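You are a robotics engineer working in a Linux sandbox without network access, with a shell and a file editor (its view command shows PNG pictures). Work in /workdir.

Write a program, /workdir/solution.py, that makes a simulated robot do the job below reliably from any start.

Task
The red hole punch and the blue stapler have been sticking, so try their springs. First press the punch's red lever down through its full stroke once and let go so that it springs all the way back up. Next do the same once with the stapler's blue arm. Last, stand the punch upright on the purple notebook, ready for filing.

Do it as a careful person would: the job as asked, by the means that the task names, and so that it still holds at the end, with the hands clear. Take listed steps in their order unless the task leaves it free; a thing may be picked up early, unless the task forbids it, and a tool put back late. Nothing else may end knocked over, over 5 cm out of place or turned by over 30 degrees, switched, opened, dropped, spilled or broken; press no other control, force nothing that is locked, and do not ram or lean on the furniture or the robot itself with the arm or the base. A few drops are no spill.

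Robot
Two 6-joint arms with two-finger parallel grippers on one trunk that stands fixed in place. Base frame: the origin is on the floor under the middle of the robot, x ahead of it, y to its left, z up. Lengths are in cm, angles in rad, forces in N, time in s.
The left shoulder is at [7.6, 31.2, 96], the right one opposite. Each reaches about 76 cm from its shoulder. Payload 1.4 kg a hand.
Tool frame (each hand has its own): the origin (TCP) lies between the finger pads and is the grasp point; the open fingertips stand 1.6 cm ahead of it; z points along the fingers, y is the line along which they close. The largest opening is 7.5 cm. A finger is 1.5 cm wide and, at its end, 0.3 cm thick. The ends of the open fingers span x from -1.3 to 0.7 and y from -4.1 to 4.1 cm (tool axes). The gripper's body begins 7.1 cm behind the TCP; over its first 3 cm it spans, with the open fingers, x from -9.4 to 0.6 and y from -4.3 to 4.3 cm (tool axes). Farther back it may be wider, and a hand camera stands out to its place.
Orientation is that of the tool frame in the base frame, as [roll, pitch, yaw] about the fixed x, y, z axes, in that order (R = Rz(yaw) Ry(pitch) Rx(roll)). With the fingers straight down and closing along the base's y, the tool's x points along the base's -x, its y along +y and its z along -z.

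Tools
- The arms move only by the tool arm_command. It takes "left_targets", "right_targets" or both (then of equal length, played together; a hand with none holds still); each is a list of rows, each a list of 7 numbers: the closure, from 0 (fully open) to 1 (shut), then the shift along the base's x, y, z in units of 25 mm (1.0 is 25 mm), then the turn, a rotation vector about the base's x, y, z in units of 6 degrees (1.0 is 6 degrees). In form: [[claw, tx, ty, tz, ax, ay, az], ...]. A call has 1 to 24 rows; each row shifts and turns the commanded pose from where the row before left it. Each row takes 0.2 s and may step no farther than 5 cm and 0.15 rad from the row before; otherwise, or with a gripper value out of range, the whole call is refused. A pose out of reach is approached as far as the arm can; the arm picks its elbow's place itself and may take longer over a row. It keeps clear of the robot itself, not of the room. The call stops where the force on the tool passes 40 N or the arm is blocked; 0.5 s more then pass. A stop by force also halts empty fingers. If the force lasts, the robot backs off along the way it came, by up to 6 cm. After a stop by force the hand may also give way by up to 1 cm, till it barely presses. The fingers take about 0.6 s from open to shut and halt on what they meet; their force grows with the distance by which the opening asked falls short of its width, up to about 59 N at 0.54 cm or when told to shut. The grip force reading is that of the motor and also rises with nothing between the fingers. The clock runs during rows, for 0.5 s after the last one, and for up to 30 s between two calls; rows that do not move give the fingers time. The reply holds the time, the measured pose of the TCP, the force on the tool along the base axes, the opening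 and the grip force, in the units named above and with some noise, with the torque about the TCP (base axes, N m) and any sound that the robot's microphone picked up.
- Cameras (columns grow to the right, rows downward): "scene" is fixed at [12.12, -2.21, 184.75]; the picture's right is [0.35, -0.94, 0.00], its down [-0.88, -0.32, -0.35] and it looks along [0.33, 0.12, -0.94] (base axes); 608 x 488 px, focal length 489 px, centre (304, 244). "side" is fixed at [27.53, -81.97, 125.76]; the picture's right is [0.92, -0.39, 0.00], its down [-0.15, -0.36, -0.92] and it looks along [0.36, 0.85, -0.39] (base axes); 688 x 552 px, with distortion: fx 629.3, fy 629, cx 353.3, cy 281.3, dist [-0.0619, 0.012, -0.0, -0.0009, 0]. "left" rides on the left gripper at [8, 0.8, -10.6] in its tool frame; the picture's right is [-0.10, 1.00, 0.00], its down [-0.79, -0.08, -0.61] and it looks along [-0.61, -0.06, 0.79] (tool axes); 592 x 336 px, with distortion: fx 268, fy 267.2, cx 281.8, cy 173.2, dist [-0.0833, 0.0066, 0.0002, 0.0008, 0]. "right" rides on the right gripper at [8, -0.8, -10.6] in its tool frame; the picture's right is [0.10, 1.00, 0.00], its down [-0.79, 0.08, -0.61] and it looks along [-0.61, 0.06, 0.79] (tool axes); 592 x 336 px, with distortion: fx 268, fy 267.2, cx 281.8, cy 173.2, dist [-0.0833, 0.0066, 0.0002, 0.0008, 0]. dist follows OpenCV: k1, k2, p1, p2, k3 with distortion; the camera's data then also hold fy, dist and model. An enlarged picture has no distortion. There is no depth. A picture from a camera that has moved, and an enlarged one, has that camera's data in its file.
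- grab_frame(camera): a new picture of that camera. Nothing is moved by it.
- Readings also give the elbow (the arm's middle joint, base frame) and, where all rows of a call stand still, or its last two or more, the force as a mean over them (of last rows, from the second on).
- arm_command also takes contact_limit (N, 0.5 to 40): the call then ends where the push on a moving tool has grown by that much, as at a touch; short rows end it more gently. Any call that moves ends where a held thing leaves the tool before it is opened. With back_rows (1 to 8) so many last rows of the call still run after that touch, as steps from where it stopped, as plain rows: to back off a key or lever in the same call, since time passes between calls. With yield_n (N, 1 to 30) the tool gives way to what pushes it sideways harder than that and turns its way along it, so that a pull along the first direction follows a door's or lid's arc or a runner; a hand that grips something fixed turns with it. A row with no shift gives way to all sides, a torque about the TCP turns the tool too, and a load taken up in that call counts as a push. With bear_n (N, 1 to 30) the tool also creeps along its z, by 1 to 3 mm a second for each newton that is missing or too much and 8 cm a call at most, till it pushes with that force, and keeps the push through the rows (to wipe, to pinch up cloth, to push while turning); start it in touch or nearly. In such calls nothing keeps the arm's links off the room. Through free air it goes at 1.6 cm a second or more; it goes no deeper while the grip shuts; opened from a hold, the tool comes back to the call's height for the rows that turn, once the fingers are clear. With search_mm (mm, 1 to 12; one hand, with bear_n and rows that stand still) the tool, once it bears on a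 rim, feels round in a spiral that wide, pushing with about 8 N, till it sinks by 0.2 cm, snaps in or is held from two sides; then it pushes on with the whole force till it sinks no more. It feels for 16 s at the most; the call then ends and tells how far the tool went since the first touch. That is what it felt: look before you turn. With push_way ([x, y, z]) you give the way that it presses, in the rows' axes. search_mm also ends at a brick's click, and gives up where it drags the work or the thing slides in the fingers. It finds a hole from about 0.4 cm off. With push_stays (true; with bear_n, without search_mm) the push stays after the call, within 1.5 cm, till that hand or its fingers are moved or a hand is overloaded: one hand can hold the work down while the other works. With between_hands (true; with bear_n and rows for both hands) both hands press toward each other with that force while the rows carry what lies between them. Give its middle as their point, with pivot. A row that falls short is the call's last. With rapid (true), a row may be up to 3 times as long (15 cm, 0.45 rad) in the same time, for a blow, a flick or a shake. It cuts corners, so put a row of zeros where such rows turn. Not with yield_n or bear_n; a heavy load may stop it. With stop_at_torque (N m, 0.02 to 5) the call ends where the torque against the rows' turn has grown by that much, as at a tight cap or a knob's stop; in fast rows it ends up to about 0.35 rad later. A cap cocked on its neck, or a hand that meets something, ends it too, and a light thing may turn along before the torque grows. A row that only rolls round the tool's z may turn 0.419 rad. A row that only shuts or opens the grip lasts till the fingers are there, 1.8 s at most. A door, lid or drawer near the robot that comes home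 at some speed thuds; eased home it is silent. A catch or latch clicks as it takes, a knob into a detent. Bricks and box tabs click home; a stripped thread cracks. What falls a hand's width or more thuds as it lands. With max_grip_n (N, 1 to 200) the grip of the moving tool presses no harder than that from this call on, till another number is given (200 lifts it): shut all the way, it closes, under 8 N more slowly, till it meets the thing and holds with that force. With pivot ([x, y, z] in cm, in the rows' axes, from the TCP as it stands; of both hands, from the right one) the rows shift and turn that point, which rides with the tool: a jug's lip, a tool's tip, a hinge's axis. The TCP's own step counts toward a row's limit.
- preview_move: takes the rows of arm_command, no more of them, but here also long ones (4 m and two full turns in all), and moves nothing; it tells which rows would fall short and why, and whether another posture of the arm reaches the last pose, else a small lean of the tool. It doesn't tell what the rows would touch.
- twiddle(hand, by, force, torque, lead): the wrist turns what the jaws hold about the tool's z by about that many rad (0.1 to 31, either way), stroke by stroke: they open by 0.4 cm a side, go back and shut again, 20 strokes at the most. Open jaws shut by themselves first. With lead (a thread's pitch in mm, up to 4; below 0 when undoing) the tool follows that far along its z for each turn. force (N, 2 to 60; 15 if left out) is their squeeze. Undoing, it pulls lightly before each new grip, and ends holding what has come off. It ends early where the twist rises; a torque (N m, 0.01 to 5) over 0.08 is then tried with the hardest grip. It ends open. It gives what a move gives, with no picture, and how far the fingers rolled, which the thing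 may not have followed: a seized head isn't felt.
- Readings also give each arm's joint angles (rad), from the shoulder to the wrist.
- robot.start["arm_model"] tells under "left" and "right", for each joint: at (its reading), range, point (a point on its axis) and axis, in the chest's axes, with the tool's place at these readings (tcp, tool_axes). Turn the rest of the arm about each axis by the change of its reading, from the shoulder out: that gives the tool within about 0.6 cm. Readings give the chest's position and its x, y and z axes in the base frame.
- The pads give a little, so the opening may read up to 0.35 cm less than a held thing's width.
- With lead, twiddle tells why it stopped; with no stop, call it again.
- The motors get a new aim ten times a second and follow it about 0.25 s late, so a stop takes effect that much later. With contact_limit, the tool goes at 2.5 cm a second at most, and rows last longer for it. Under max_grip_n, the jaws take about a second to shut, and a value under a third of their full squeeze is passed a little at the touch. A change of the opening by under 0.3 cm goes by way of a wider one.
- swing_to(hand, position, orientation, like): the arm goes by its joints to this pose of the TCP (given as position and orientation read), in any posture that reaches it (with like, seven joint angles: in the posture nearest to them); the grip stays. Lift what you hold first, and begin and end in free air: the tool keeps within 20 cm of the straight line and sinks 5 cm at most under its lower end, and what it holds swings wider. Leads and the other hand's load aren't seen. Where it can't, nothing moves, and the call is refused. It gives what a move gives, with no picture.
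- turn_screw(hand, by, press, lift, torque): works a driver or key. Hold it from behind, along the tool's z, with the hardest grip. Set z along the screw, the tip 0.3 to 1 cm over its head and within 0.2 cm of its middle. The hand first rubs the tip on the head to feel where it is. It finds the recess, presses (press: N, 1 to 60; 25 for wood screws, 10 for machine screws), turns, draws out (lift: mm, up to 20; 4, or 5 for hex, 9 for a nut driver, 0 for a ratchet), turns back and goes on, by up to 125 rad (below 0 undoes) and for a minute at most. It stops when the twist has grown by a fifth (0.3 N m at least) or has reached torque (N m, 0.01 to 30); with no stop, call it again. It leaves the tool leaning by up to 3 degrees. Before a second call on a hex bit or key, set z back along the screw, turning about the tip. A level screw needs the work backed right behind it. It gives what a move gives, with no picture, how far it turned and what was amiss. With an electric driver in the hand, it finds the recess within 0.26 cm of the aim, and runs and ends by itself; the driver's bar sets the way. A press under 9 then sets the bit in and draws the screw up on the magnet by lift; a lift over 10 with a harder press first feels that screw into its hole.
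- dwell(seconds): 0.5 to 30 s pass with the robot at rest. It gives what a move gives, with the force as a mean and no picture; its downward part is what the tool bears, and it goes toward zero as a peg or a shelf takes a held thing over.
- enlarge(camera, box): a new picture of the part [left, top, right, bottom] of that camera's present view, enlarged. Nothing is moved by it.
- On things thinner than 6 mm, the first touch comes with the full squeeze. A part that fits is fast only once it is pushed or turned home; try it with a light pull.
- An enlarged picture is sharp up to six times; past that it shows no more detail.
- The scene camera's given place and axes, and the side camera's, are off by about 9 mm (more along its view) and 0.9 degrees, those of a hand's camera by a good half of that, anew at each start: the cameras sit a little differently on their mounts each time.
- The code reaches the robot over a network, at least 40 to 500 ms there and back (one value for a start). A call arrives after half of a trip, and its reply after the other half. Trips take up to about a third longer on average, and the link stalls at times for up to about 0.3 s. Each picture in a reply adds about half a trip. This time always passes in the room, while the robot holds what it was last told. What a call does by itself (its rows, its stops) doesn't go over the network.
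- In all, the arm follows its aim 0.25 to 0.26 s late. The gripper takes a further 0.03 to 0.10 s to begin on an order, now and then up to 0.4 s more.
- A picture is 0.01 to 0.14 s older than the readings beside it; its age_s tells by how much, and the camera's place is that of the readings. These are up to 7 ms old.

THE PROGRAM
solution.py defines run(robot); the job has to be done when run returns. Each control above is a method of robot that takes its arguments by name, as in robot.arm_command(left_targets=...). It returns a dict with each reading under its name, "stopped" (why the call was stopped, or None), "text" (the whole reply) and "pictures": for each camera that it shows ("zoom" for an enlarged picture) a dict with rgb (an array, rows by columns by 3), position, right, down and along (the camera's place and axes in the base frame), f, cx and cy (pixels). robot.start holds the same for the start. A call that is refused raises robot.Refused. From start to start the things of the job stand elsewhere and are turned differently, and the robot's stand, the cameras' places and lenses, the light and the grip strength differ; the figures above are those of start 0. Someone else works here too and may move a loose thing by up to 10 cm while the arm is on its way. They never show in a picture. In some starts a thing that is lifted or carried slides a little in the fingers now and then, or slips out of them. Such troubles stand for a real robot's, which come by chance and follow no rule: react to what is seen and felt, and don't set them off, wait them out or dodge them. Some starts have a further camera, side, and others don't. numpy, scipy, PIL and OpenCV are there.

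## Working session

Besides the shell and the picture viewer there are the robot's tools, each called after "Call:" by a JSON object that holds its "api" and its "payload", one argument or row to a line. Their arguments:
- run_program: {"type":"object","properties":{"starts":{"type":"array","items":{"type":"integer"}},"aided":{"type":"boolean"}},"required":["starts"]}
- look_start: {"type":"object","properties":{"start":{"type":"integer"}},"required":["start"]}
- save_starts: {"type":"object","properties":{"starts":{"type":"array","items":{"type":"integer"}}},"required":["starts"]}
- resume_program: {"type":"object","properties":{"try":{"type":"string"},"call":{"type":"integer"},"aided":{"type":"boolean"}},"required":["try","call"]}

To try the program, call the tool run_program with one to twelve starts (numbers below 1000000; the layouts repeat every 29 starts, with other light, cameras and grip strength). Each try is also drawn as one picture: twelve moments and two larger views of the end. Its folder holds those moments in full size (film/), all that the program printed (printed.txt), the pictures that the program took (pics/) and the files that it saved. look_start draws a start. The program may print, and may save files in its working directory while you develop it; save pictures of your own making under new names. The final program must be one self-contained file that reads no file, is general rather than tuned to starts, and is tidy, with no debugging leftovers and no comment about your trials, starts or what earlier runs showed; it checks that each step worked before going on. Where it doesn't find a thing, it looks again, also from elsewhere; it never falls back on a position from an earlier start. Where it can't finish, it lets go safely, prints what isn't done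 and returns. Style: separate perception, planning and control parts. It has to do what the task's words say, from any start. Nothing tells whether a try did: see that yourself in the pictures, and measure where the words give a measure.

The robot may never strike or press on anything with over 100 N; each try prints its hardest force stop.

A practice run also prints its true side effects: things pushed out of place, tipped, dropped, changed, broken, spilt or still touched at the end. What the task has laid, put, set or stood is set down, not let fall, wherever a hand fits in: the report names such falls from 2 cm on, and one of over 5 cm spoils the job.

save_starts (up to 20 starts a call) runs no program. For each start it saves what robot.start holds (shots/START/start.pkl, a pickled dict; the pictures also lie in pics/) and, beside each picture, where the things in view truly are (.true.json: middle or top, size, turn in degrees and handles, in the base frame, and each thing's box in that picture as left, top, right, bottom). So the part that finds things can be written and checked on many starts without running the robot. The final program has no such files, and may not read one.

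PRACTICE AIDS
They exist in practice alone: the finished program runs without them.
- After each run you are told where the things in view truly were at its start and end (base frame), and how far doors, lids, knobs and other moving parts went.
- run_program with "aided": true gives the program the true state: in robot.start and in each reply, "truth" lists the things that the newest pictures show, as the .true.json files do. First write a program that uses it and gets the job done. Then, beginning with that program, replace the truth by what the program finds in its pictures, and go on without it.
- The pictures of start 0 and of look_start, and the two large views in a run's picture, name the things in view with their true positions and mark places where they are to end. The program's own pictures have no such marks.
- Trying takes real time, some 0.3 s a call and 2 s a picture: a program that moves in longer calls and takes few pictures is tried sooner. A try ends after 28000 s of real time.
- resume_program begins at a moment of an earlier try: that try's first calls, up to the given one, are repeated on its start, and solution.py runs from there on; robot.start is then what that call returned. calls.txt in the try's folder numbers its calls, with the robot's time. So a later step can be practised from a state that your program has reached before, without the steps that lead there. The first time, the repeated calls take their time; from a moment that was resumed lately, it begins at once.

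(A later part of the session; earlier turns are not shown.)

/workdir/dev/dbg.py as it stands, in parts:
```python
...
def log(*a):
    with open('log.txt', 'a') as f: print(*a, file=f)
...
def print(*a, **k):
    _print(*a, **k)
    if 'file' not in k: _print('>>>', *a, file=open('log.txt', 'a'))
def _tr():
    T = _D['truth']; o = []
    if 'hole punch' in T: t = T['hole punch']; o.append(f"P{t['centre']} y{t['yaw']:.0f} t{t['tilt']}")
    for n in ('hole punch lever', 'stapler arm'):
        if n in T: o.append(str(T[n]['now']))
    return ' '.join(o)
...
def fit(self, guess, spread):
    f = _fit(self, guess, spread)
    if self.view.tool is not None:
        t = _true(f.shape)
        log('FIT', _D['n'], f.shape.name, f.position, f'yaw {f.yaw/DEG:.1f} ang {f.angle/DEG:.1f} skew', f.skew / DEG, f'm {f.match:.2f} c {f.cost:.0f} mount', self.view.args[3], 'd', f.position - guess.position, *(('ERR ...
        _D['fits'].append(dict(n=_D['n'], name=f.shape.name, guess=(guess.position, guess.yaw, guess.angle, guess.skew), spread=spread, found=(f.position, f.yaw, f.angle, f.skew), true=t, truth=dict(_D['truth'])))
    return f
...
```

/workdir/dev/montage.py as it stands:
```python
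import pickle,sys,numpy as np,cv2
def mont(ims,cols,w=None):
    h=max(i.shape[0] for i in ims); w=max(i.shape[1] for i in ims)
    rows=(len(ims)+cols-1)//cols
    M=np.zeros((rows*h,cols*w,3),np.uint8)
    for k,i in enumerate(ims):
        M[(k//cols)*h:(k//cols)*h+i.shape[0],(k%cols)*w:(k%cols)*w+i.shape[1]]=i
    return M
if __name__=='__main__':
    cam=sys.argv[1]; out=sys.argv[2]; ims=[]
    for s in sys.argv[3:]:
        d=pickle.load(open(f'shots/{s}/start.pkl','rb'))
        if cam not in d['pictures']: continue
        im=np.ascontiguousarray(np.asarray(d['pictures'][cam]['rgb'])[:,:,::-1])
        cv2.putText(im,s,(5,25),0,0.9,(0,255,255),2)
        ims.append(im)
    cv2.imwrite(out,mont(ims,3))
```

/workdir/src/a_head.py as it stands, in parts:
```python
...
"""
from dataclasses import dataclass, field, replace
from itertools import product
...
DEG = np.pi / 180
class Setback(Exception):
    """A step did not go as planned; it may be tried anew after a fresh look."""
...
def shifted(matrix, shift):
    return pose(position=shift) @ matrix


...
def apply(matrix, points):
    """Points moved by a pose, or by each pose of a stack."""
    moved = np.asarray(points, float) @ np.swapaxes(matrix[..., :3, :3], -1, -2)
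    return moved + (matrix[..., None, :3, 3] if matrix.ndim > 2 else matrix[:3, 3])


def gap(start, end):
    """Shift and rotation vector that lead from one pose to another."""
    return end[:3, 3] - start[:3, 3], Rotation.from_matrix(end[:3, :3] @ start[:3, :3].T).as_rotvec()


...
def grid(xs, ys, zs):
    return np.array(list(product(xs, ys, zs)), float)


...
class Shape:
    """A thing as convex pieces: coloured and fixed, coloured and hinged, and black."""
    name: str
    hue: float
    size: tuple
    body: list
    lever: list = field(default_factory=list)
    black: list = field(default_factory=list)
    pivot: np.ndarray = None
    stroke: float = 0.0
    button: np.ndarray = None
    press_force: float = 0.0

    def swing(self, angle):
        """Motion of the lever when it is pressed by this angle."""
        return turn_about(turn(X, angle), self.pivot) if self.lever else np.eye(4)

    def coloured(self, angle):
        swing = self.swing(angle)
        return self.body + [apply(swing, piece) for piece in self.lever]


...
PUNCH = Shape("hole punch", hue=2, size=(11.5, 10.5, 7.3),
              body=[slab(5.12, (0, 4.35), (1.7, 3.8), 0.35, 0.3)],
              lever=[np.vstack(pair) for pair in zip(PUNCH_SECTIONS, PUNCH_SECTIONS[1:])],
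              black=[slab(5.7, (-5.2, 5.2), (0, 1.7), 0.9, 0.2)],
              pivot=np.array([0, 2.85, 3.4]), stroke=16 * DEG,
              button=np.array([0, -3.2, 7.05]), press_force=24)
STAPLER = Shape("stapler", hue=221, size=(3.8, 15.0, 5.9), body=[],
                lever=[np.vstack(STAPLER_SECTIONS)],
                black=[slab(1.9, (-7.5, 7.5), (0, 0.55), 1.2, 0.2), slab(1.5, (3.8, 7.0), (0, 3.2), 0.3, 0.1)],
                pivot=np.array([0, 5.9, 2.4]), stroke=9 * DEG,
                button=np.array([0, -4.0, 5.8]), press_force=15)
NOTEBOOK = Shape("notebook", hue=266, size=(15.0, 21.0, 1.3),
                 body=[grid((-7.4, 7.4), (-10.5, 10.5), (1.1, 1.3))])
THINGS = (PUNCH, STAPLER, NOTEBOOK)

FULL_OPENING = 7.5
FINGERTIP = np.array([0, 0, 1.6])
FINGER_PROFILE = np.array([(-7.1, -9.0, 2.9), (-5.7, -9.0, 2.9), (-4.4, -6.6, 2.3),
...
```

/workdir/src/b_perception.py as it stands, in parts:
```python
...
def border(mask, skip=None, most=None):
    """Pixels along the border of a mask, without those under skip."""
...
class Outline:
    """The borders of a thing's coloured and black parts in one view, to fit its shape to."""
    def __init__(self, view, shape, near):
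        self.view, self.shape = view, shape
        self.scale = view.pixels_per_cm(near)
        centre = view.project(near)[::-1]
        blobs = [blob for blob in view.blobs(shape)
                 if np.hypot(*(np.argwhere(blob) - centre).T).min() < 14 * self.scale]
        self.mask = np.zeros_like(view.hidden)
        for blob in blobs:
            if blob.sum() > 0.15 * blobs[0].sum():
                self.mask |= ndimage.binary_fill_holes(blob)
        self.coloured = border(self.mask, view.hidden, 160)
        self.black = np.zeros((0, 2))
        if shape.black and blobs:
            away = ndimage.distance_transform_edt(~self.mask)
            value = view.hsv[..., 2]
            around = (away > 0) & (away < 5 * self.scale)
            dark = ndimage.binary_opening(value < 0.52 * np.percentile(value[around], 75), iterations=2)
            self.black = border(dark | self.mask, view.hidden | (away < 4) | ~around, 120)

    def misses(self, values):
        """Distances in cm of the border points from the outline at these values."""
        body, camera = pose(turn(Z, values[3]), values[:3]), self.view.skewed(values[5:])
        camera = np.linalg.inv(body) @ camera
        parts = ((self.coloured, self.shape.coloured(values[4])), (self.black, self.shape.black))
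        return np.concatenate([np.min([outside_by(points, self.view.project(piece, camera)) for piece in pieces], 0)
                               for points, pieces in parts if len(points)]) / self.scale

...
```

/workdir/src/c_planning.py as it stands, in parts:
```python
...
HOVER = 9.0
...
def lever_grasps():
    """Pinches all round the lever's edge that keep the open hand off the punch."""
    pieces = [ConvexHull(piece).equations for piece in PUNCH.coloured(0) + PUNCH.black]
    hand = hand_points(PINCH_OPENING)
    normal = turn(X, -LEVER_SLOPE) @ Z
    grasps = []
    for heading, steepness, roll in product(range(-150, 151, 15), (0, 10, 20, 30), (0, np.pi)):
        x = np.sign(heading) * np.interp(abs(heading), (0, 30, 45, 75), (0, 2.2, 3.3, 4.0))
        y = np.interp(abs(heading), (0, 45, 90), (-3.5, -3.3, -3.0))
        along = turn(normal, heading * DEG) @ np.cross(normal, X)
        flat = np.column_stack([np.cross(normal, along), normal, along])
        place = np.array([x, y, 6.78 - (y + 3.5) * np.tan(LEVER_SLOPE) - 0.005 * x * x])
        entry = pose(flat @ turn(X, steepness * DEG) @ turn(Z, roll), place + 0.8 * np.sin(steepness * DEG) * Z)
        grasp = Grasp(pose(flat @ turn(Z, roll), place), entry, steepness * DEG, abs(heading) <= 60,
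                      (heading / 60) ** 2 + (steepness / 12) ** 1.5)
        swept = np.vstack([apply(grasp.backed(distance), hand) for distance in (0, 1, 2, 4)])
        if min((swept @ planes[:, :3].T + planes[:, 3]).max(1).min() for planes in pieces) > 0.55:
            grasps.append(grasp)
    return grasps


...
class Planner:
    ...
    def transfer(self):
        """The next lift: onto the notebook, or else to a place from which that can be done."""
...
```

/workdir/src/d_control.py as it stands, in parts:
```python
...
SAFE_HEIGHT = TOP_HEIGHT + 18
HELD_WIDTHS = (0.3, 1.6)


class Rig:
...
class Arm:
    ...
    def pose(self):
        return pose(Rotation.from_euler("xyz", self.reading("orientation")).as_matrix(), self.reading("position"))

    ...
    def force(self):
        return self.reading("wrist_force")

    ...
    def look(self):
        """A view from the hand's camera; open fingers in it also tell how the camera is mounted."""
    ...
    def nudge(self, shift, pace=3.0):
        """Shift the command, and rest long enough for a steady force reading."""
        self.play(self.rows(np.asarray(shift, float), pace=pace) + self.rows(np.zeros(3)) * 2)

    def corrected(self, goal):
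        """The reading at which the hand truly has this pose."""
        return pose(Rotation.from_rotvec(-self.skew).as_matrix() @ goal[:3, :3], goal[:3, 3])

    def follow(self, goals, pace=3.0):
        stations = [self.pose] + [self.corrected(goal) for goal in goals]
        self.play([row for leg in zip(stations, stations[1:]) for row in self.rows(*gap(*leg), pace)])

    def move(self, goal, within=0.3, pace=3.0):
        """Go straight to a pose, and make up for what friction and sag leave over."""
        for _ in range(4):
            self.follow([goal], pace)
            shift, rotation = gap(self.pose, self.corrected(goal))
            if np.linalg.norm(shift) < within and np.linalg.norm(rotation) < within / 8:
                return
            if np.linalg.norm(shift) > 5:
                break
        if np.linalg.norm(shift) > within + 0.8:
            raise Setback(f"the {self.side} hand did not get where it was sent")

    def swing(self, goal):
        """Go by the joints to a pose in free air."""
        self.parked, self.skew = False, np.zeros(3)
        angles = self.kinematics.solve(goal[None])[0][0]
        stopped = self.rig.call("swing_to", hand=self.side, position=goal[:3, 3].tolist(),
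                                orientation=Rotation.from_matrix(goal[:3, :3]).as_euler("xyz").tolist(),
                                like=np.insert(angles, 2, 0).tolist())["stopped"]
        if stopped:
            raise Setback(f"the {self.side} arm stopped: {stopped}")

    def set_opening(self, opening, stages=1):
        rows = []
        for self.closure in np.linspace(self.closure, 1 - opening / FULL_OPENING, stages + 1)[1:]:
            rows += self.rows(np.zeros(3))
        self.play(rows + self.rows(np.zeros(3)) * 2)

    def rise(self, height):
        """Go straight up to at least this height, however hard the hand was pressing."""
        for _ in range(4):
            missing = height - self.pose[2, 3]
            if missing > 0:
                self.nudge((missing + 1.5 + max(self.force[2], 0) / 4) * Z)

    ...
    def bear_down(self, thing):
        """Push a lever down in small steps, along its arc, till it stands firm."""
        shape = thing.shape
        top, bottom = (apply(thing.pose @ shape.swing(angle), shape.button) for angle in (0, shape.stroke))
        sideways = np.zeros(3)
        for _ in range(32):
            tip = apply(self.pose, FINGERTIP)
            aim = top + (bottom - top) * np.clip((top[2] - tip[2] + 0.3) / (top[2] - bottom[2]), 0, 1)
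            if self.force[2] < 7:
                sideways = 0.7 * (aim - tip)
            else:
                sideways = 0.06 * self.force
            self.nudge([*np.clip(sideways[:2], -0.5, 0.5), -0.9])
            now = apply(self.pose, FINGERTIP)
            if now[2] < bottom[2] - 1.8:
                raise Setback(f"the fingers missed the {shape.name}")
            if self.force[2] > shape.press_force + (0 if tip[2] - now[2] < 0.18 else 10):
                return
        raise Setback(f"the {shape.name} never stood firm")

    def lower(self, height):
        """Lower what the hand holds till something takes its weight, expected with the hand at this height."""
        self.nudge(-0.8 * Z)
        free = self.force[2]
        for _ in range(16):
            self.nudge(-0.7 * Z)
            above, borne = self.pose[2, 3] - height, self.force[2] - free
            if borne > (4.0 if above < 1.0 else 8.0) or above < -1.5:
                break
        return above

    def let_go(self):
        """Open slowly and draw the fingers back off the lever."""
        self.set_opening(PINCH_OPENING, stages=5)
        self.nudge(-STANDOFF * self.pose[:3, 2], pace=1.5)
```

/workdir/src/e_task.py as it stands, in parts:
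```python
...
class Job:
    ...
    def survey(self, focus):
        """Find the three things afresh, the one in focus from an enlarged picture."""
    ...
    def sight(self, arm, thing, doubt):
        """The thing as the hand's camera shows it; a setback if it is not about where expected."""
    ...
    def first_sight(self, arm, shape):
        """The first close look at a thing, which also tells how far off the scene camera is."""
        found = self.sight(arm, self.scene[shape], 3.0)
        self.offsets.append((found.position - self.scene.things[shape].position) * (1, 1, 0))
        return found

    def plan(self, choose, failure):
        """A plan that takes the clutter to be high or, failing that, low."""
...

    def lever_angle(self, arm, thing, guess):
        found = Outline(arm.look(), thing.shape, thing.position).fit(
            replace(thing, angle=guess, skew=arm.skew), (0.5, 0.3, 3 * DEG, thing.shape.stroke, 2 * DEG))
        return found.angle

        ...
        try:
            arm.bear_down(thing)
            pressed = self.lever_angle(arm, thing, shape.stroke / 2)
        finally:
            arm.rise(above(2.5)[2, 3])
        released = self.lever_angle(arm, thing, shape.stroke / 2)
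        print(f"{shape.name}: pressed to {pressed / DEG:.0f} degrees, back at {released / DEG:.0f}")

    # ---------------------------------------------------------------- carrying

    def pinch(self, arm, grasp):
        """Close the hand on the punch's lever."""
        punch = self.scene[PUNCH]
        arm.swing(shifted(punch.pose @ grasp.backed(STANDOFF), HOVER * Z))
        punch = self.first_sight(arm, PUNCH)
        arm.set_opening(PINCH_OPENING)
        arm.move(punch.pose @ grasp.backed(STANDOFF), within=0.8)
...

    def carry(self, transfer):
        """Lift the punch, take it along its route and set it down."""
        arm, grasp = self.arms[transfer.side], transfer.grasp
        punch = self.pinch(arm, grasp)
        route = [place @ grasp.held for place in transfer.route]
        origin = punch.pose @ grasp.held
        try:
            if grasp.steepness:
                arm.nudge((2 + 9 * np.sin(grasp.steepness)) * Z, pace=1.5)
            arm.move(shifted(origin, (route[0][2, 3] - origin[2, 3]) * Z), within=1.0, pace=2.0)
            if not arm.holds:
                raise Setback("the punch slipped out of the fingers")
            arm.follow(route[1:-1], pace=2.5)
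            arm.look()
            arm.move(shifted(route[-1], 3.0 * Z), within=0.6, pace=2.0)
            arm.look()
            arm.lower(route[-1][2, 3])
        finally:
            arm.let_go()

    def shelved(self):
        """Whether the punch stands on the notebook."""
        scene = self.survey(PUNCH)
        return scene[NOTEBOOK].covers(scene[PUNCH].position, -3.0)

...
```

View /workdir/dev/m1.png

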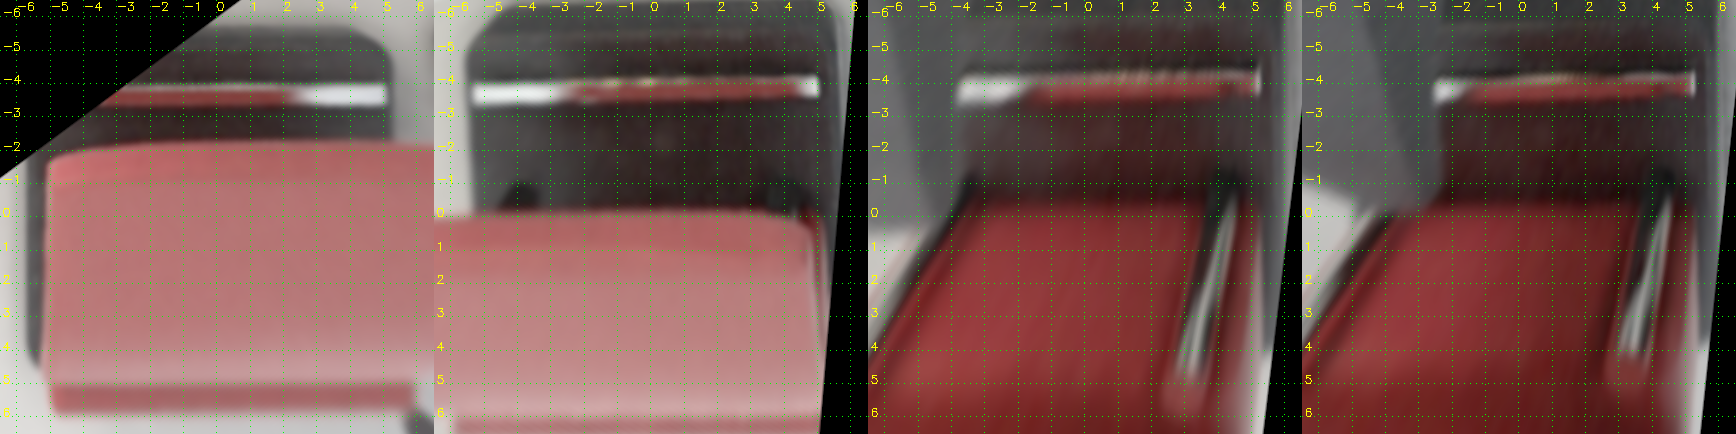

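```bash
cd /workdir && python3 - <<'EOF'
def sub(p,*pairs):
    s=open(p).read()
    for a,b in pairs:
        assert a in s,(p,a)
        s=s.replace(a,b)
    open(p,'w').write(s)
open('dev/sub.py','w').write('''def sub(p,*pairs):
    p='/workdir/'+p; s=open(p).read()
    for a,b in pairs:
        assert s.count(a)==1,(p,s.count(a),a)
        s=s.replace(a,b)
    open(p,'w').write(s)
def between(p,a,b,new):
    p='/workdir/'+p; s=open(p).read(); i=s.index(a); j=s.index(b,i) if b else len(s)
    open(p,'w').write(s[:i]+new+s[j:])
''')
import sys; sys.path.insert(0,'dev')
from sub import sub,between
sub('src/a_head.py',
 ('''    """A thing as convex pieces: coloured and fixed, coloured and hinged, and black."""''','''    """A thing as convex pieces: coloured and fixed, coloured and hinged, black, and mirroring."""'''),
 ('''    black: list = field(default_factory=list)\n''','''    black: list = field(default_factory=list)\n    chrome: list = field(default_factory=list)\n'''),
 ('''              pivot=np.array([0, 2.85, 3.4])''','''              chrome=[grid((-5.1, 5.1), (-3.85, -3.3), (1.7, 1.9))],\n              pivot=np.array([0, 2.85, 3.4])'''),
 ('button=np.array([0, -3.2, 7.05]), press_force=24','button=np.array([0, -3.0, 7.0]), press_force=23'),
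 ('FULL_OPENING = 7.5\n','PUNCH_PINS = grid((-4.5, 4.5), (-0.7, 0), (1.7, 5.0))\n\nFULL_OPENING = 7.5\n'),
 ('THINGS = (PUNCH, STAPLER, NOTEBOOK)\n\n','THINGS = (PUNCH, STAPLER, NOTEBOOK)\n'),
 ('from dataclasses','from contextlib import suppress\nfrom dataclasses'))
sub('src/b_perception.py',
 ('''            self.black = border(dark | self.mask, view.hidden | (away < 4) | ~around, 120)''',
  '''            whole = ndimage.binary_fill_holes(ndimage.binary_propagation(away < 4, mask=dark | (away < 4)))
            self.black = border(whole, view.hidden | (away < 6) | (away > 8 * self.scale), 120)'''),
 ('''        parts = ((self.coloured, self.shape.coloured(values[4])), (self.black, self.shape.black))''',
  '''        parts = ((self.coloured, self.shape.coloured(values[4]) + self.shape.chrome), (self.black, self.shape.black))'''))
sub('src/c_planning.py',('PUNCH.coloured(0) + PUNCH.black]','PUNCH.coloured(0) + PUNCH.black + [PUNCH_PINS]]'))
between('src/d_control.py','    def move(self','    def swing(','''    def move(self, goal, within=0.35, pace=3.0):
        """Go straight to a pose, and make up for what friction and sag leave over."""
        for _ in range(6):
            self.follow([goal], pace)
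            shift, rotation = gap(self.pose, self.corrected(goal))
            if np.linalg.norm(shift) < within and np.linalg.norm(rotation) < within / 8:
                return
            if np.linalg.norm(self.force) > BLOCKED_FORCE:
                break
        if np.linalg.norm(shift) > within + 1.0:
            raise Setback(f"the {self.side} hand did not get where it was sent")

''')
between('src/d_control.py','    def lower(self','    def let_go(','''    def lower(self, height):
        """Lower what the hand holds till something takes its weight, expected with the hand at this height."""
        free = self.force[2]
        for _ in range(35):
            before = self.pose[2, 3]
            self.nudge(-1.0 * Z)
            above = self.pose[2, 3] - height
            if before - self.pose[2, 3] > 0.7 and above > 0.3:
                free = self.force[2]
            if self.force[2] > (free + 3.5 if above < 1.2 else max(free, -2) + 10) or above < -1.5:
                return

''')
sub('src/d_control.py',('HELD_WIDTHS = (0.3, 1.6)\n','HELD_WIDTHS = (0.3, 1.6)\nBLOCKED_FORCE = 28.0\n'))
between('src/e_task.py','    def lever_angle(','    # ---------------------------------------------------------------- carrying','''    def lever_share(self, arm, thing):
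        """How much of its stroke the lever is seen to be down."""
        outline, stroke = Outline(arm.look(), thing.shape, thing.position), thing.shape.stroke
        fits = [outline.fit(replace(thing, angle=angle, skew=arm.skew), (0.5, 0.3, 3 * DEG, stroke / 3, 2 * DEG))
                for angle in (0, stroke)]
        return min(fits, key=lambda fit: fit.cost).angle / stroke

    def press(self, shape):
        """Press a lever through its stroke once, and let it spring back."""
        thing = self.survey(shape)[shape]
        side, rotation = self.plan(lambda planner: planner.press(shape), f"cannot reach the {shape.name}")
        arm = self.arms[side]

        def above(height, back=0.0):
            return pose(rotation, apply(thing.pose, shape.button) + height * Z - rotation @ (FINGERTIP + back * Z))

        arm.swing(above(2.0, back=HOVER))
        thing = self.first_sight(arm, shape)
        arm.set_opening(0)
        arm.move(above(3.5), within=1.2)
        thing = self.sight(arm, thing, 1.0)
        try:
            arm.bear_down(thing)
            pressed = self.lever_share(arm, thing)
        finally:
            arm.rise(above(2.5)[2, 3])
        released = self.lever_share(arm, thing)
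        print(f"{shape.name}: pressed to {pressed:.2f}, back at {released:.2f}")

''')
between('src/e_task.py','    def carry(','    def shelved(','''    def travel(self, arm, stations):
        """Take the punch along these hand poses, a few at a time, checking that it is still held."""
        for first in range(0, len(stations), 4):
            arm.follow(stations[first:first + 4], pace=2.5)
            if not arm.holds:
                raise Setback("the punch slipped out of the fingers")

    def carry(self, transfer):
        """Lift the punch, take it along its route and set it down; after a setback, set it down where it stood."""
        arm, grasp = self.arms[transfer.side], transfer.grasp
        origin = self.pinch(arm, grasp).pose @ grasp.held
        lifted, *way, goal = [place @ grasp.held for place in transfer.route]
        lifted = shifted(origin, (lifted[2, 3] - origin[2, 3]) * Z)
        try:
            if grasp.steepness:
                arm.nudge((3 + 12 * np.sin(grasp.steepness)) * Z, pace=1.5)
            arm.move(lifted, within=1.0, pace=2.0)
            arm.look()
            self.travel(arm, way)
            arm.look()
            arm.move(shifted(goal, 3.5 * Z), within=0.8, pace=2.0)
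            arm.look()
            arm.lower(goal[2, 3])
        except Setback:
            if arm.holds:
                with suppress(Setback):
                    arm.rise(lifted[2, 3] - 1)
                    arm.move(lifted, within=1.0, pace=2.0)
                arm.lower(origin[2, 3])
            raise
        finally:
            arm.let_go()

''')
sub('src/d_control.py',('''                sideways = 0.7 * (aim - tip)''','''                sideways = 0.8 * (aim - tip)'''),
 ('''            self.nudge([*np.clip(sideways[:2], -0.5, 0.5), -0.9])''','''            aiming = tip[2] > top[2] and np.linalg.norm((aim - tip)[:2]) > 0.3 + 0.3 * (tip[2] - top[2])
            self.nudge([*np.clip(sideways[:2], -0.8, 0.8), -0.1 if aiming else -1.0])'''))
sub('dev/dbg.py',('''    for n in ('hole punch lever', 'stapler arm'):''','''    if 'hole punch' in T and 'hole punch lever' in T and T['hole punch']['tilt']:
        l = T['hole punch lever']; v = np.array(l['centre']) - T['hole punch']['centre']; a = np.array(l['axis']); f = np.array([-a[1], a[0], 0])
        o.append(f"(far_down {np.degrees(np.arctan2(v @ f, v[2]) - np.arctan2(-1.03, 3.9)):.0f} side {np.degrees(np.arcsin(a[2])):.0f})")
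    for n in ('hole punch lever', 'stapler arm'):'''))
EOF
sh dev/build.sh dev/dbg.py; python3 dev/t_perc.py | cut -c1-170; REFIT=1 python3 dev/ov.py 010_start13:22,57
```

```text
0 | [2.21 2.45] 0.0 m0.93 | [2.17 2.12] 0.1 m0.96 | [1.98 2.18] -0.2 m0.98 | [0.09 0.19 0.74] | [ 0.54 -0.14 -0.21] | 1.6
1 | [0.4  0.34] -1.4 m0.95 | [0.15 0.18] -1.2 m0.98 | [-0.71  0.05] -1.3 m0.99 | [ 0.49  0.09 -0.17] | [-0.69  0.16  0.73] | 1.2
2 | [-1.46  2.28] -0.1 m0.97 | [-1.39  2.19] 0.3 m0.96 | [-1.3   2.45] 0.1 m0.97 | [-0.16  0.01  0.32] | [0.57 0.22 0.05] | 1.7
3 | [-0.15  1.22] -0.9 m0.97 | [-0.42  0.94] -0.8 m0.97 | [-0.99  1.14] -0.7 m0.98 | [ 0.5  -0.19  0.09] | [0.42 0.22 0.09] | 2.7
4 | [ 1.23 -0.89] -1.0 m0.97 | [ 1.12 -1.  ] -1.0 m0.95 | [ 0.22 -0.67] -0.9 m0.90 | [-1.02 -0.19  1.  ] | [-0.01 -0.43 -0.37] | 1.8
5 | [-0.18  1.14] -0.9 m0.97 | [-0.34  1.14] -0.5 m0.97 | [-0.56  1.01] -0.1 m0.96 | [-0.45  0.05  1.62] | [ 0.16 -0.2  -0.25] | 2.7
6 | [0.61 0.42] -2.2 m0.96 | [0.53 0.42] -0.5 m0.98 | [-0.09  1.29] 0.4 m0.91 | None | [-0.51 -0.01  0.76] | 3.0
7 | [-0.44  0.15] 0.1 m0.95 | [-0.56  0.04] 0.4 m0.96 | [-0.49  0.09] -0.1 m0.98 | [-0.54  0.09  0.69] | [-0.4   0.18  0.89] | 1.5
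8 | [0.78 0.47] -0.6 m0.97 | [0.71 0.36] -0.5 m0.98 | [0.38 0.63] -0.4 m0.99 | [ 0.35 -0.14 -0.42] | [-0.36 -0.12  0.81] | 1.3
9 | [-0.29  2.12] 0.2 m0.96 | [-0.44  1.92] -0.9 m0.97 | [-0.89  1.94] -0.8 m0.97 | [-0.29 -0.14  0.01] | [-0.12 -0.21 -0.21] | 1.5
10 | [-0.17 -0.16] -0.3 m0.94 | [ 0.06 -0.21] -0.1 m0.96 | [-0.21  0.34] -0.3 m0.97 | [ 0.49 -0.26  0.2 ] | [-0.31  0.73  0.62] | 1.4
11 | [-0.91 -1.27] -0.4 m0.97 | [-1.05 -1.35] -0.3 m0.96 | [-1.42 -1.99] -0.6 m0.99 | [-0.54  0.4   0.66] | [-0.34  0.26 -0.46] | 1.3
12 | [ 0.67 -0.91] -1.0 m0.97 | [ 0.81 -0.93] -0.5 m0.98 | [ 0.51 -0.79] -0.2 m0.98 | [-0.21  0.53 -0.91] | [ 0.2  -0.3  -0.39] | 1.3
13 | [ 0.1  -0.65] -1.1 m0.97 | [ 0.01 -0.61] -0.6 m0.97 | [-0.53 -0.59] -0.6 m0.96 | [-0.48 -0.53 -0.15] | [-0.92  0.    0.68] | 1.5
14 | [-1.21 -0.1 ] -0.1 m0.92 | [-1.01 -0.28] -0.1 m0.96 | [-1.3  0.1] 0.2 m0.96 | [0.25 0.06 0.45] | [ 0.55 -0.46 -0.35] | 1.5
runs/003_start0 [2.18 2.44] -0.9 m0.95 [ 12.  77.  89. 104.] [2.08 2.25] -0.0 m0.98 [11. 18. 36. 36.]
runs/003_start13 [ 0.05 -0.7 ] -1.1 m0.98 [ 9. 50. 80. 87.] [ 0.01 -0.7 ] -0.9 m0.98 [ 3. 21. 21. 39.]
runs/003_start14 [-1.06 -0.2 ] -0.3 m0.94 [ 8. 67. 68. 93.] [-0.98 -0.22] -0.1 m0.99 [ 6. 18. 36. 37.]
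runs/003_start3 [-0.12  1.22] -0.9 m0.98 [13. 62. 81. 90.] [-0.38  1.01] -1.2 m0.98 [ 4. 18. 23. 35.]
runs/003_start6 [0.69 0.43] -1.5 m0.97 [ 13.  79.  84. 114.] [0.55 0.52] -0.4 m0.97 [12. 24. 42. 42.]
runs/003_start8 [0.72 0.46] -0.7 m0.98 [  9.  59.  73. 105.] [0.58 0.41] -0.4 m0.99 [ 2.  7. 20. 20.]
```

Call:
{"api": "run_program", "payload": {
  "starts": [13,4],
  "aided": true
}}

```text
start 13: the program ran to its end; ended at 110 s after 92 calls; force stops 0; side effects: none; picture: runs/011_start13/film.png
truly, at the start (base frame, cm): hole punch lever middle [53.3, 20.4, 85.8], turned to -0.0 degrees (shut 0.0, open 16.0); stapler arm middle [59.1, 10.0, 84.1], turned to -0.0 degrees (shut 0.0, open 9.0); hole punch middle [54.3, 20.7, 81.9], turned -71.0 degrees; notebook middle [58.6, -19.4, 80.6], turned -87.0 degrees; sponge middle [58.7, -40.0, 81.6]; mug middle [60.7, -3.0, 84.7], turned 150.0 degrees; spray bottle middle [76.7, -38.0, 93.5], turned -90.0 degrees; spray bottle trigger middle [76.7, -34.3, 102.5], turned to -0.0 degrees (shut 0.0, open 20.0); tumbler middle [78.7, -10.0, 84.6], turned 0.0 degrees
truly, at the end (base frame, cm): hole punch lever middle [59.0, -19.7, 87.1], turned to -0.0 degrees (shut 0.0, open 16.0); stapler arm middle [59.2, 10.0, 84.1], turned to -0.0 degrees (shut 0.0, open 9.0); hole punch middle [59.9, -20.2, 83.2], turned -116.0 degrees; notebook middle [58.6, -19.4, 80.6], turned -86.0 degrees; sponge middle [58.7, -40.0, 81.6]
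truly, parts that move: hole punch lever turns from 0 (shut) to 16 (open) degrees: -0 at the start, -0 to 16 on the way, -0 at the end; stapler arm turns from 0 (shut) to 9 (open) degrees: -0 at the start, -0 to 9 on the way, -0 at the end; spray bottle trigger turns from 0 (shut) to 20 (open) degrees: -0 at the start, -0 to -0 on the way, -0 at the end; top sideboard drawer slides from 0 (shut) to 308 (open) mm: 0 at the start, 0 to 0 on the way, 0 at the end
hole punch: pressed to 1.02, back at 0.03
stapler: pressed to 0.96, back at -0.02
Not done (cannot find the notebook): stand the punch on the notebook

start 4: the program ran to its end; ended at 198 s after 167 calls; force stops 1, the hardest at 40 N; side effects: none; picture: runs/011_start4/film.png
truly, at the start (base frame, cm): hole punch lever middle [56.3, 24.2, 85.8], turned to -0.0 degrees (shut 0.0, open 16.0); stapler arm middle [59.1, 10.0, 84.1], turned to -0.0 degrees (shut 0.0, open 9.0); hole punch middle [56.1, 25.2, 81.9], turned 10.0 degrees; notebook middle [58.5, -21.6, 80.6], turned 106.0 degrees; sponge middle [58.7, -40.0, 81.6]; mug middle [60.7, -3.0, 84.7], turned 150.0 degrees; spray bottle middle [76.7, -38.0, 93.5], turned -90.0 degrees; spray bottle trigger middle [76.7, -34.3, 102.5], turned to -0.0 degrees (shut 0.0, open 20.0); tumbler middle [78.7, -10.0, 84.6], turned 0.0 degrees
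truly, at the end (base frame, cm): hole punch lever middle [56.3, -21.5, 87.1], turned to -0.0 degrees (shut 0.0, open 16.0); stapler arm middle [59.2, 10.0, 84.1], turned to -0.0 degrees (shut 0.0, open 9.0); hole punch middle [57.3, -21.2, 83.2], turned -69.0 degrees; notebook middle [58.5, -21.6, 80.6], turned 106.0 degrees; sponge middle [58.7, -40.0, 81.6]
truly, parts that move: hole punch lever turns from 0 (shut) to 16 (open) degrees: -0 at the start, -0 to 16 on the way, -0 at the end; stapler arm turns from 0 (shut) to 9 (open) degrees: -0 at the start, -0 to 9 on the way, -0 at the end; spray bottle trigger turns from 0 (shut) to 20 (open) degrees: -0 at the start, -0 to -0 on the way, -0 at the end; top sideboard drawer slides from 0 (shut) to 308 (open) mm: 0 at the start, 0 to 0 on the way, 0 at the end
Trying again: the left arm stopped: stopped in row 3 (left hand): the force on the tool passed its limit at 40 N (the readings are from after the stop); the commanded pose is now the measured one
hole punch: pressed to 0.99, back at 0.21
stapler: pressed to 0.96, back at -0.02
Trying again: the right arm stopped: stopped in row 3 (right hand): the arm was blocked; the commanded pose is now the measured one
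Not done (cannot find the notebook): stand the punch on the notebook
```

```bash
cd /workdir && cat > dev/lg.sh <<'EOF'
#!/bin/sh
# lg.sh RUN FROM TO : log lines between two call numbers
awk -v a=$2 -v b=$3 '{n=($1 ~ /^[0-9]+$/)?$1:(($1=="FIT"||$1=="SURVEY")?$2:n); if(n>=a && n<=b) print}' /workdir/runs/$1/log.txt | sed -E 's/ +/ /g; s/\[ /[/g; s/ \]/]/g; s/mount \[[^]]*\] //; s/-0\.0 -0\.0//' | cut -c1-${4:-170}
EOF
sh dev/lg.sh 011_start4 5 32; echo ...; grep -n "Trying\|PLAN" runs/011_start4/log.txt | cut -c1-100
```

```text
SURVEY 5 hole punch [57.38 24.29 80.] y9 m0.97; notebook [58.75 -22.22 79.97] y105 m0.97; stapler [60.13 9. 79.99] y-91 m0.95; off [0. 0. 0.] front [0.03 47.57]
PLAN left slope 60 y_z 0.00
 6 l swing -> [52.38 22.11 98.46] F [-3. 1.4 -0.9] w 7.51 P[56.1, 25.2, 81.9] y10 t0  
FIT 7 hole punch [54.29 24.37 80.71] yaw 9.4 ang 0.0 skew [-3.22 2.11 -0.95] m 0.84 c 14 d [-3.1 0.09 0.71] ERR [-1.81 -0.83 0.71] -0.6
 8 l [0. 0. 0.] -> [52.38 22.09 98.46] F [-1.3 -0.2 0.3] w 0.0 P[56.1, 25.2, 81.9] y10 t0  
 9 l [1.61 -0.53 -5.86] -> [54.36 21.86 93.05] F [0.2 1.4 2.9] w 0.0 P[56.1, 25.2, 81.9] y10 t0  
FIT 10 hole punch [54.21 24.47 80.63] yaw 7.9 ang 0.0 skew [-2.33 2.39 -0.11] m 0.83 c 22 d [-0.07 0.09 -0.09] ERR [-1.89 -0.73 0.63] -2.1
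 11 l [-0.47 -0.25 -1.] -> [53.77 21.56 91.54] F [3.1 0.1 1.] w 0.0 P[56.1, 25.2, 81.9] y10 t0  
 12 l [0.02 -0.01 -1.] -> [53.95 21.52 91.03] F [0.3 0.4 2.3] w 0.0 P[56.1, 25.2, 81.9] y10 t0  
 13 l [-0.14 0.02 -1.] -> [53.69 21.53 89.99] F [1.2 0.5 1.8] w 0.0 P[56.1, 25.2, 81.9] y10 t0  
 14 l [0.07 0.01 -1.] -> [53.87 21.51 88.99] F [0.1 -0. 2.3] w 0.0 P[56.1, 25.2, 81.9] y10 t0  
 15 l [-0.06 -0.07 -1.] -> [53.91 21.43 88.35] F [-0.3 0.4 4.6] w 0.0 P[56.1, 25.2, 81.9] y10 t0 1.1 -0.0 
 16 l [-0.07 -0.22 -1.] -> [53.94 21.26 88.] F [-1. 0.5 6.3] w 0.0 P[56.1, 25.2, 81.9] y10 t0 3.9 -0.0 
 17 l [-0.08 -0.21 -1.] -> [53.94 21.05 87.56] F [-2. 1.2 7.7] w 0.0 P[56.1, 25.2, 81.9] y10 t0 7.3 -0.0 
 18 l [-0.12 0.07 -1.] -> [53.98 20.95 87.12] F [-2.4 0.8 10.2] w 0.0 P[56.1, 25.2, 81.9] y10 t0 10.7 -0.0 
 19 l [-0.15 0.05 -1.] -> [54.01 20.88 86.74] F [-5.1 1.3 12.2] w 0.0 P[56.1, 25.2, 81.9] y10 t0 13.6 -0.0 
 20 l [-0.3 0.08 -1.] -> [54.04 20.87 86.39] F [-4.4 0.7 16.] w 0.0 P[56.1, 25.2, 81.9] y10 t0 16.0 -0.0 
 21 l [-0.27 0.04 -1.] -> [54.15 20.85 86.34] F [-6.8 1. 18.6] w 0.0 P[56.2, 25.2, 81.9] y10 t0 16.0 -0.0 
 22 l [-0.41 0.06 -1.] -> [54.51 20.76 86.27] F [-8.4 1.4 19.9] w 0.0 P[56.2, 25.3, 81.9] y10 t0 16.0 -0.0 
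 23 l [-0.5 0.08 -1.] -> [55.19 20.75 87.8] F [-10.7 1.2 25.2] w 0.0 P[56.2, 25.4, 81.9] y11 t0 5.2 -0.0 stopped in row 3 (left hand): the force on the tool passed its li
 24 l [0. 0. 11.5] -> [54.59 20.92 96.89] F [-0.4 0.5 -2.4] w 0.0 P[56.2, 25.4, 81.9] y11 t0  
>>> Trying again: the left arm stopped: stopped in row 3 (left hand): the force on the tool passed its limit at 40 N (the readings are from after the stop); the commanded
 25 l swing -> [22.3 52.35 99.97] F [2.9 3.6 1.1] w 0.0 P[56.2, 25.4, 81.9] y11 t0  
SURVEY 27 hole punch [54.4 24.55 80.] y10 m0.97; notebook [55.63 -22.12 79.97] y105 m0.98; stapler [57.06 9.09 79.99] y-91 m0.94; off [-3.1 0.09 0.] front [0.03 47.56]
PLAN left slope 65 y_z 0.00
 28 l swing -> [50.28 22.29 98.85] F [-6.1 1. -1.6] w 0.0 P[56.2, 25.4, 81.9] y11 t0  
FIT 29 hole punch [56.21 25.28 81.49] yaw 10.9 ang 0.0 skew [-1.87 -5.02 1.92] m 0.89 c 27 d [1.81 0.73 1.49] ERR [0.01 -0.12 1.49] -0.1
 30 l [0. 0. 0.] -> [50.38 22.28 98.85] F [-3.8 0. -1.2] w 0.0 P[56.2, 25.4, 81.9] y11 t0  
 31 l [5.73 0.18 -5.41] -> [56.08 22.41 93.53] F [-14.1 1.3 -4.7] w 0.0 P[56.2, 25.4, 81.9] y11 t0  
FIT 32 hole punch [56.79 25.38 81.3] yaw 10.0 ang 0.0 skew [-1.07 -9.46 3.12] m 0.87 c 25 d [0.58 0.1 -0.19] ERR [0.59 -0.02 1.3] -1.0
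...
5:PLAN left slope 60 y_z 0.00
25:>>> Trying again: the left arm stopped: stopped in row 3 (left hand): the force on the tool passe
28:PLAN left slope 65 y_z 0.00
57:PLAN left slope 65 y_z 0.00
81:PLAN right d-46/m10/n final [ 57.44 -21.4   81.27] yaw -70 h 13.8
125:>>> Trying again: the right arm stopped: stopped in row 3 (right hand): the arm was blocked; the
129:PLAN right d-46/m10/n final [ 57.76 -21.34  81.27] yaw -70 h 13.8
```

```bash
cd /workdir && sh dev/lg.sh 011_start13 52 82
```

```text
FIT 52 hole punch [54.54 20.3 80.41] yaw -70.4 ang 0.0 skew [-0.57 1.75 0.05] m 0.98 c 60 d [-0.26 -0.61 0.41] ERR [0.14 -0.4 0.41] 0.6
 53 r [0. 0. 0.] -> [45.29 17.95 97.93] F [-1.3 -1.7 1.6] w 4.2 P[54.4, 20.7, 81.9] y-71 t0  
 54 r [-0.01 -0.95 -9.28] -> [45.27 17.31 88.85] F [1.6 5. -0.9] w 4.2 P[54.4, 20.7, 81.9] y-71 t0  
FIT 55 hole punch [54.15 20.92 80.74] yaw -71.3 ang 0.0 skew [1.01 0.55 0.71] m 0.78 c 62 d [-0.39 0.61 0.33] ERR [-0.25 0.22 0.74] -0.3
 56 r [2.06 1.3 -0.48] -> [47.21 18.18 88.1] F [-4.1 -8.3 3.8] w 4.2 P[54.4, 20.7, 81.9] y-71 t0  
 57 r [0.12 0.43 0.27] -> [47.38 18.71 88.28] F [-4. -8.3 2.4] w 4.2 P[54.4, 20.7, 81.9] y-71 t0  
FIT 58 hole punch [53.65 21.04 80.61] yaw -71.0 ang 0.0 skew [0.89 3. 0.95] m 0.89 c 64 d [-0.51 0.13 -0.13] ERR [-0.75 0.34 0.61] -0.0
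 59 r [2.96 1.2 -0.89] -> [50.3 19.69 87.35] F [-4.7 -7.8 2.8] w 4.2 P[54.4, 20.7, 81.9] y-71 t0  
 60 r [0. 0. 0.] -> [50.35 19.82 87.32] F [-4.2 -6.8 2.4] w 0.94 P[54.5, 20.7, 81.9] y-71 t1 (far_down -2 side 0) 1.5 -0.0 
 61 r [-0.01 0.09 13.23] -> [50.21 19.78 94.77] F [-0.9 -1. -6.4] w 0.94 P[54.2, 20.6, 88.5] y-67 t5 (far_down 3 side 3)  
 62 r [0.13 0.13 5.78] -> [50.49 20.09 100.19] F [1.5 3.7 -6.1] w 0.94 P[54.8, 21.4, 94.4] y-68 t2 (far_down -2 side 1)  
 64 r [1.87 -10.87 0.36] -> [52.74 9.37 101.81] F [3.8 5.9 -4.7] w 0.94 P[57.7, 9.9, 96.5] y-83 t6 (far_down -7 side -1)  
 65 r [0.7 -10.75 -1.26] -> [53.35 -1.29 101.36] F [-1.5 -0.2 -3.3] w 0.94 P[58.5, -2.2, 96.1] y-95 t6 (far_down -5 side -2)  
 66 r [1.36 -10.72 -0.81] -> [54.77 -11.86 101.18] F [6. 6.4 -4.6] w 0.94 P[59.7, -13.8, 95.9] y-108 t6 (far_down -5 side -3)  
 67 r [0.65 -5.49 -0.63] -> [55.55 -17.39 100.69] F [2. 2.6 -5.2] w 0.94 P[60.2, -20.0, 95.4] y-115 t6 (far_down -5 side -4)  
 69 r [-0.13 0.04 -9.14] -> [55.09 -17.66 92.77] F [-3.3 -0.9 0.1] w 0.94 P[59.8, -20.2, 87.7] y-115 t7 (far_down -5 side -5)  
 70 r [0.33 0.31 -1.22] -> [55.17 -17.53 91.19] F [-6.8 -4.2 -0.5] w 0.94 P[59.8, -20.2, 86.0] y-115 t5 (far_down -4 side -3)  
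 72 r [0. 0. -1.] -> [55.18 -17.47 90.31] F [-3.9 -2.3 -0.4] w 0.94 P[59.8, -20.2, 85.1] y-115 t5 (far_down -5 side -3)  
 73 r [0. 0. -1.] -> [55.16 -17.43 89.56] F [-1.5 -0.7 -1.] w 0.94 P[59.8, -20.2, 84.3] y-115 t5 (far_down -4 side -3)  
 74 r [0. 0. -1.] -> [55.15 -17.41 89.03] F [-4.6 -2.4 0.7] w 0.94 P[59.8, -20.2, 83.9] y-115 t6 (far_down -5 side -3)  
 75 r [0. 0. -1.] -> [55.14 -17.5 88.86] F [-4.3 -1.7 2.6] w 0.94 P[59.9, -20.3, 83.9] y-116 t6 (far_down -6 side -4) 1.0 -0.0 
 76 r [0. 0. 0.] -> [55.38 -17.39 89.21] F [-1.3 -0.6 0.2] w 4.23 P[59.9, -20.2, 83.2] y-116 t0  
 77 r [-5.5 3.35 0.87] -> [50.02 -14.02 89.54] F [4.5 2.8 -3.9] w 4.23 P[59.9, -20.2, 83.2] y-116 t0  
 78 r [0. 0. 6.96] -> [50.05 -14.15 96.39] F [-0. -1.1 -2.4] w 4.23 P[59.9, -20.2, 83.2] y-116 t0  
 79 r swing -> [22.16 -52.32 99.94] F [4.3 -3.5 2.1] w 4.23 P[59.9, -20.2, 83.2] y-116 t0  
```

```bash
cd /workdir && grep "^FIT" runs/011_start4/log.txt | sed -E 's/ +/ /g; s/ d \[[^]]*\]//' | cut -c1-150; python3 dev/ov.py 011_start4:7,10,29,32
```

```text
FIT 7 hole punch [54.29 24.37 80.71] yaw 9.4 ang 0.0 skew [-3.22 2.11 -0.95] m 0.84 c 14 mount [-1.02 -0.15 0.92] ERR [-1.81 -0.83 0.71] -0.6
FIT 10 hole punch [54.21 24.47 80.63] yaw 7.9 ang 0.0 skew [-2.33 2.39 -0.11] m 0.83 c 22 mount [-1.02 -0.15 0.92] ERR [-1.89 -0.73 0.63] -2.1
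FIT 29 hole punch [56.21 25.28 81.49] yaw 10.9 ang 0.0 skew [-1.87 -5.02 1.92] m 0.89 c 27 mount [-1.02 -0.15 0.92] ERR [ 0.01 -0.12 1.49] -0.1
FIT 32 hole punch [56.79 25.38 81.3 ] yaw 10.0 ang 0.0 skew [-1.07 -9.46 3.12] m 0.87 c 25 mount [-1.02 -0.15 0.92] ERR [ 0.59 -0.02 1.3 ] -1.0
FIT 47 hole punch [56.04 24.97 80.02] yaw 11.5 ang 15.8 skew [-0.99 -4.87 1.79] m 0.92 c 46 mount [-1.02 -0.15 0.92] ERR [-0.26 -0.43 0.02] 0.5
FIT 47 hole punch [56.03 24.91 79.67] yaw 10.6 ang 11.6 skew [-3.19 -5.16 2.43] m 0.92 c 47 mount [-1.02 -0.15 0.92] ERR [-0.27 -0.49 -0.33] -0.4
FIT 49 hole punch [57.03 25.18 81.36] yaw 9.4 ang 2.0 skew [ -0.09 -10.59 3.81] m 0.87 c 25 mount [-1.02 -0.15 0.92] ERR [ 0.73 -0.22 1.36] -1.6
FIT 49 hole punch [56.8 26.16 80.69] yaw 9.6 ang 3.3 skew [ 3.42 -5.65 3.19] m 0.98 c 18 mount [-1.02 -0.15 0.92] ERR [0.5 0.76 0.69] -1.4
FIT 55 stapler [59.5 10.35 79.38] yaw -89.6 ang 0.0 skew [-1.28 0.16 1.14] m 0.97 c 16 mount [-1.02 -0.15 0.92] ERR [ 0.5 0.35 -0.62] 0.4
FIT 58 stapler [59.48 10.18 79.63] yaw -89.1 ang -0.0 skew [-1.58 -0.09 1.72] m 0.98 c 15 mount [-1.02 -0.15 0.92] ERR [ 0.48 0.18 -0.37] 0.9
FIT 68 stapler [59.37 9.99 79.39] yaw -88.8 ang 8.3 skew [-1.13 0.4 2.19] m 0.97 c 17 mount [-1.02 -0.15 0.92] ERR [ 0.37 -0.01 -0.61] 1.2
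FIT 68 stapler [59.38 9.98 79.46] yaw -88.8 ang 8.6 skew [-1.4 -0.01 2.19] m 0.97 c 13 mount [-1.02 -0.15 0.92] ERR [ 0.38 -0.02 -0.54] 1.2
FIT 70 stapler [59.44 10. 79.64] yaw -88.8 ang -0.2 skew [-1.39 0.04 2.19] m 0.97 c 14 mount [-1.02 -0.15 0.92] ERR [ 0.34 -0. -0.36] 1.2
FIT 70 stapler [59.6 9.96 79.82] yaw -88.7 ang 0.9 skew [-1.74 -0.93 2.25] m 0.97 c 18 mount [-1.02 -0.15 0.92] ERR [ 0.5 -0.04 -0.18] 1.3
FIT 76 hole punch [57.24 25.38 79.28] yaw 13.1 ang 0.0 skew [ 0.49 -1.44 0.86] m 0.97 c 46 mount [-0. -0.6 -0.27] ERR [ 0.94 -0.02 -0.72] 2.1
FIT 80 hole punch [56.8 25.04 79.66] yaw 13.0 ang -0.0 skew [-0.52 -1.87 1.59] m 0.90 c 72 mount [-0. -0.6 -0.27] ERR [ 0.5 -0.36 -0.34] 2.0
FIT 86 hole punch [56.8 25.09 79.72] yaw 13.1 ang -0.0 skew [-0.88 -1.62 2.07] m 0.91 c 73 mount [-0. -0.6 -0.27] ERR [ 0.5 -0.31 -0.28] 2.1
FIT 123 hole punch [57.04 25.53 79.37] yaw 13.6 ang 0.0 skew [ 0.51 -1.7 0.93] m 0.96 c 39 mount [-0. -0.6 -0.27] ERR [ 1.04 -0.07 -0.63] 1.6
FIT 126 hole punch [56.5 25.09 79.58] yaw 12.8 ang 0.0 skew [-0.64 -1.69 1.3 ] m 0.91 c 72 mount [-0. -0.6 -0.27] ERR [ 0.5 -0.51 -0.42] 0.8
FIT 129 hole punch [56.58 25.23 79.79] yaw 14.8 ang -0.0 skew [-0.32 -2.55 1.26] m 0.90 c 71 mount [-0. -0.6 -0.27] ERR [ 0.58 -0.37 -0.21] 2.8
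FIT 164 notebook [ 62.24 -17.95 80. ] yaw 18.4 ang 0.0 skew [ 2.02 -1.8 6.01] m 0.19 c 55 mount [-1.02 -0.15 0.92] ERR [ 3.74 3.65 -0. ] -87.6
FIT 164 notebook [ 58.86 -22.48 80. ] yaw 107.2 ang 0.0 skew [-3.46 -0.74 1.05] m 0.42 c 44 mount [-1.02 -0.15 0.92] ERR [ 0.36 -0.88 -0. ] 1.2
FIT 167 notebook [ 53.68 -18.94 80. ] yaw 18.6 ang 0.0 skew [-0.68 -2.52 1.41] m 0.35 c 103 mount [-0. -0.6 -0.27] ERR [-4.82 2.66 -0. ] -87.4
FIT 167 notebook [ 58.94 -20.6 79.98] yaw 110.9 ang -0.0 skew [-1.51 -4.21 4.33] m 0.50 c 67 mount [-0. -0.6 -0.27] ERR [ 0.44 1. -0.02] 4.9
```

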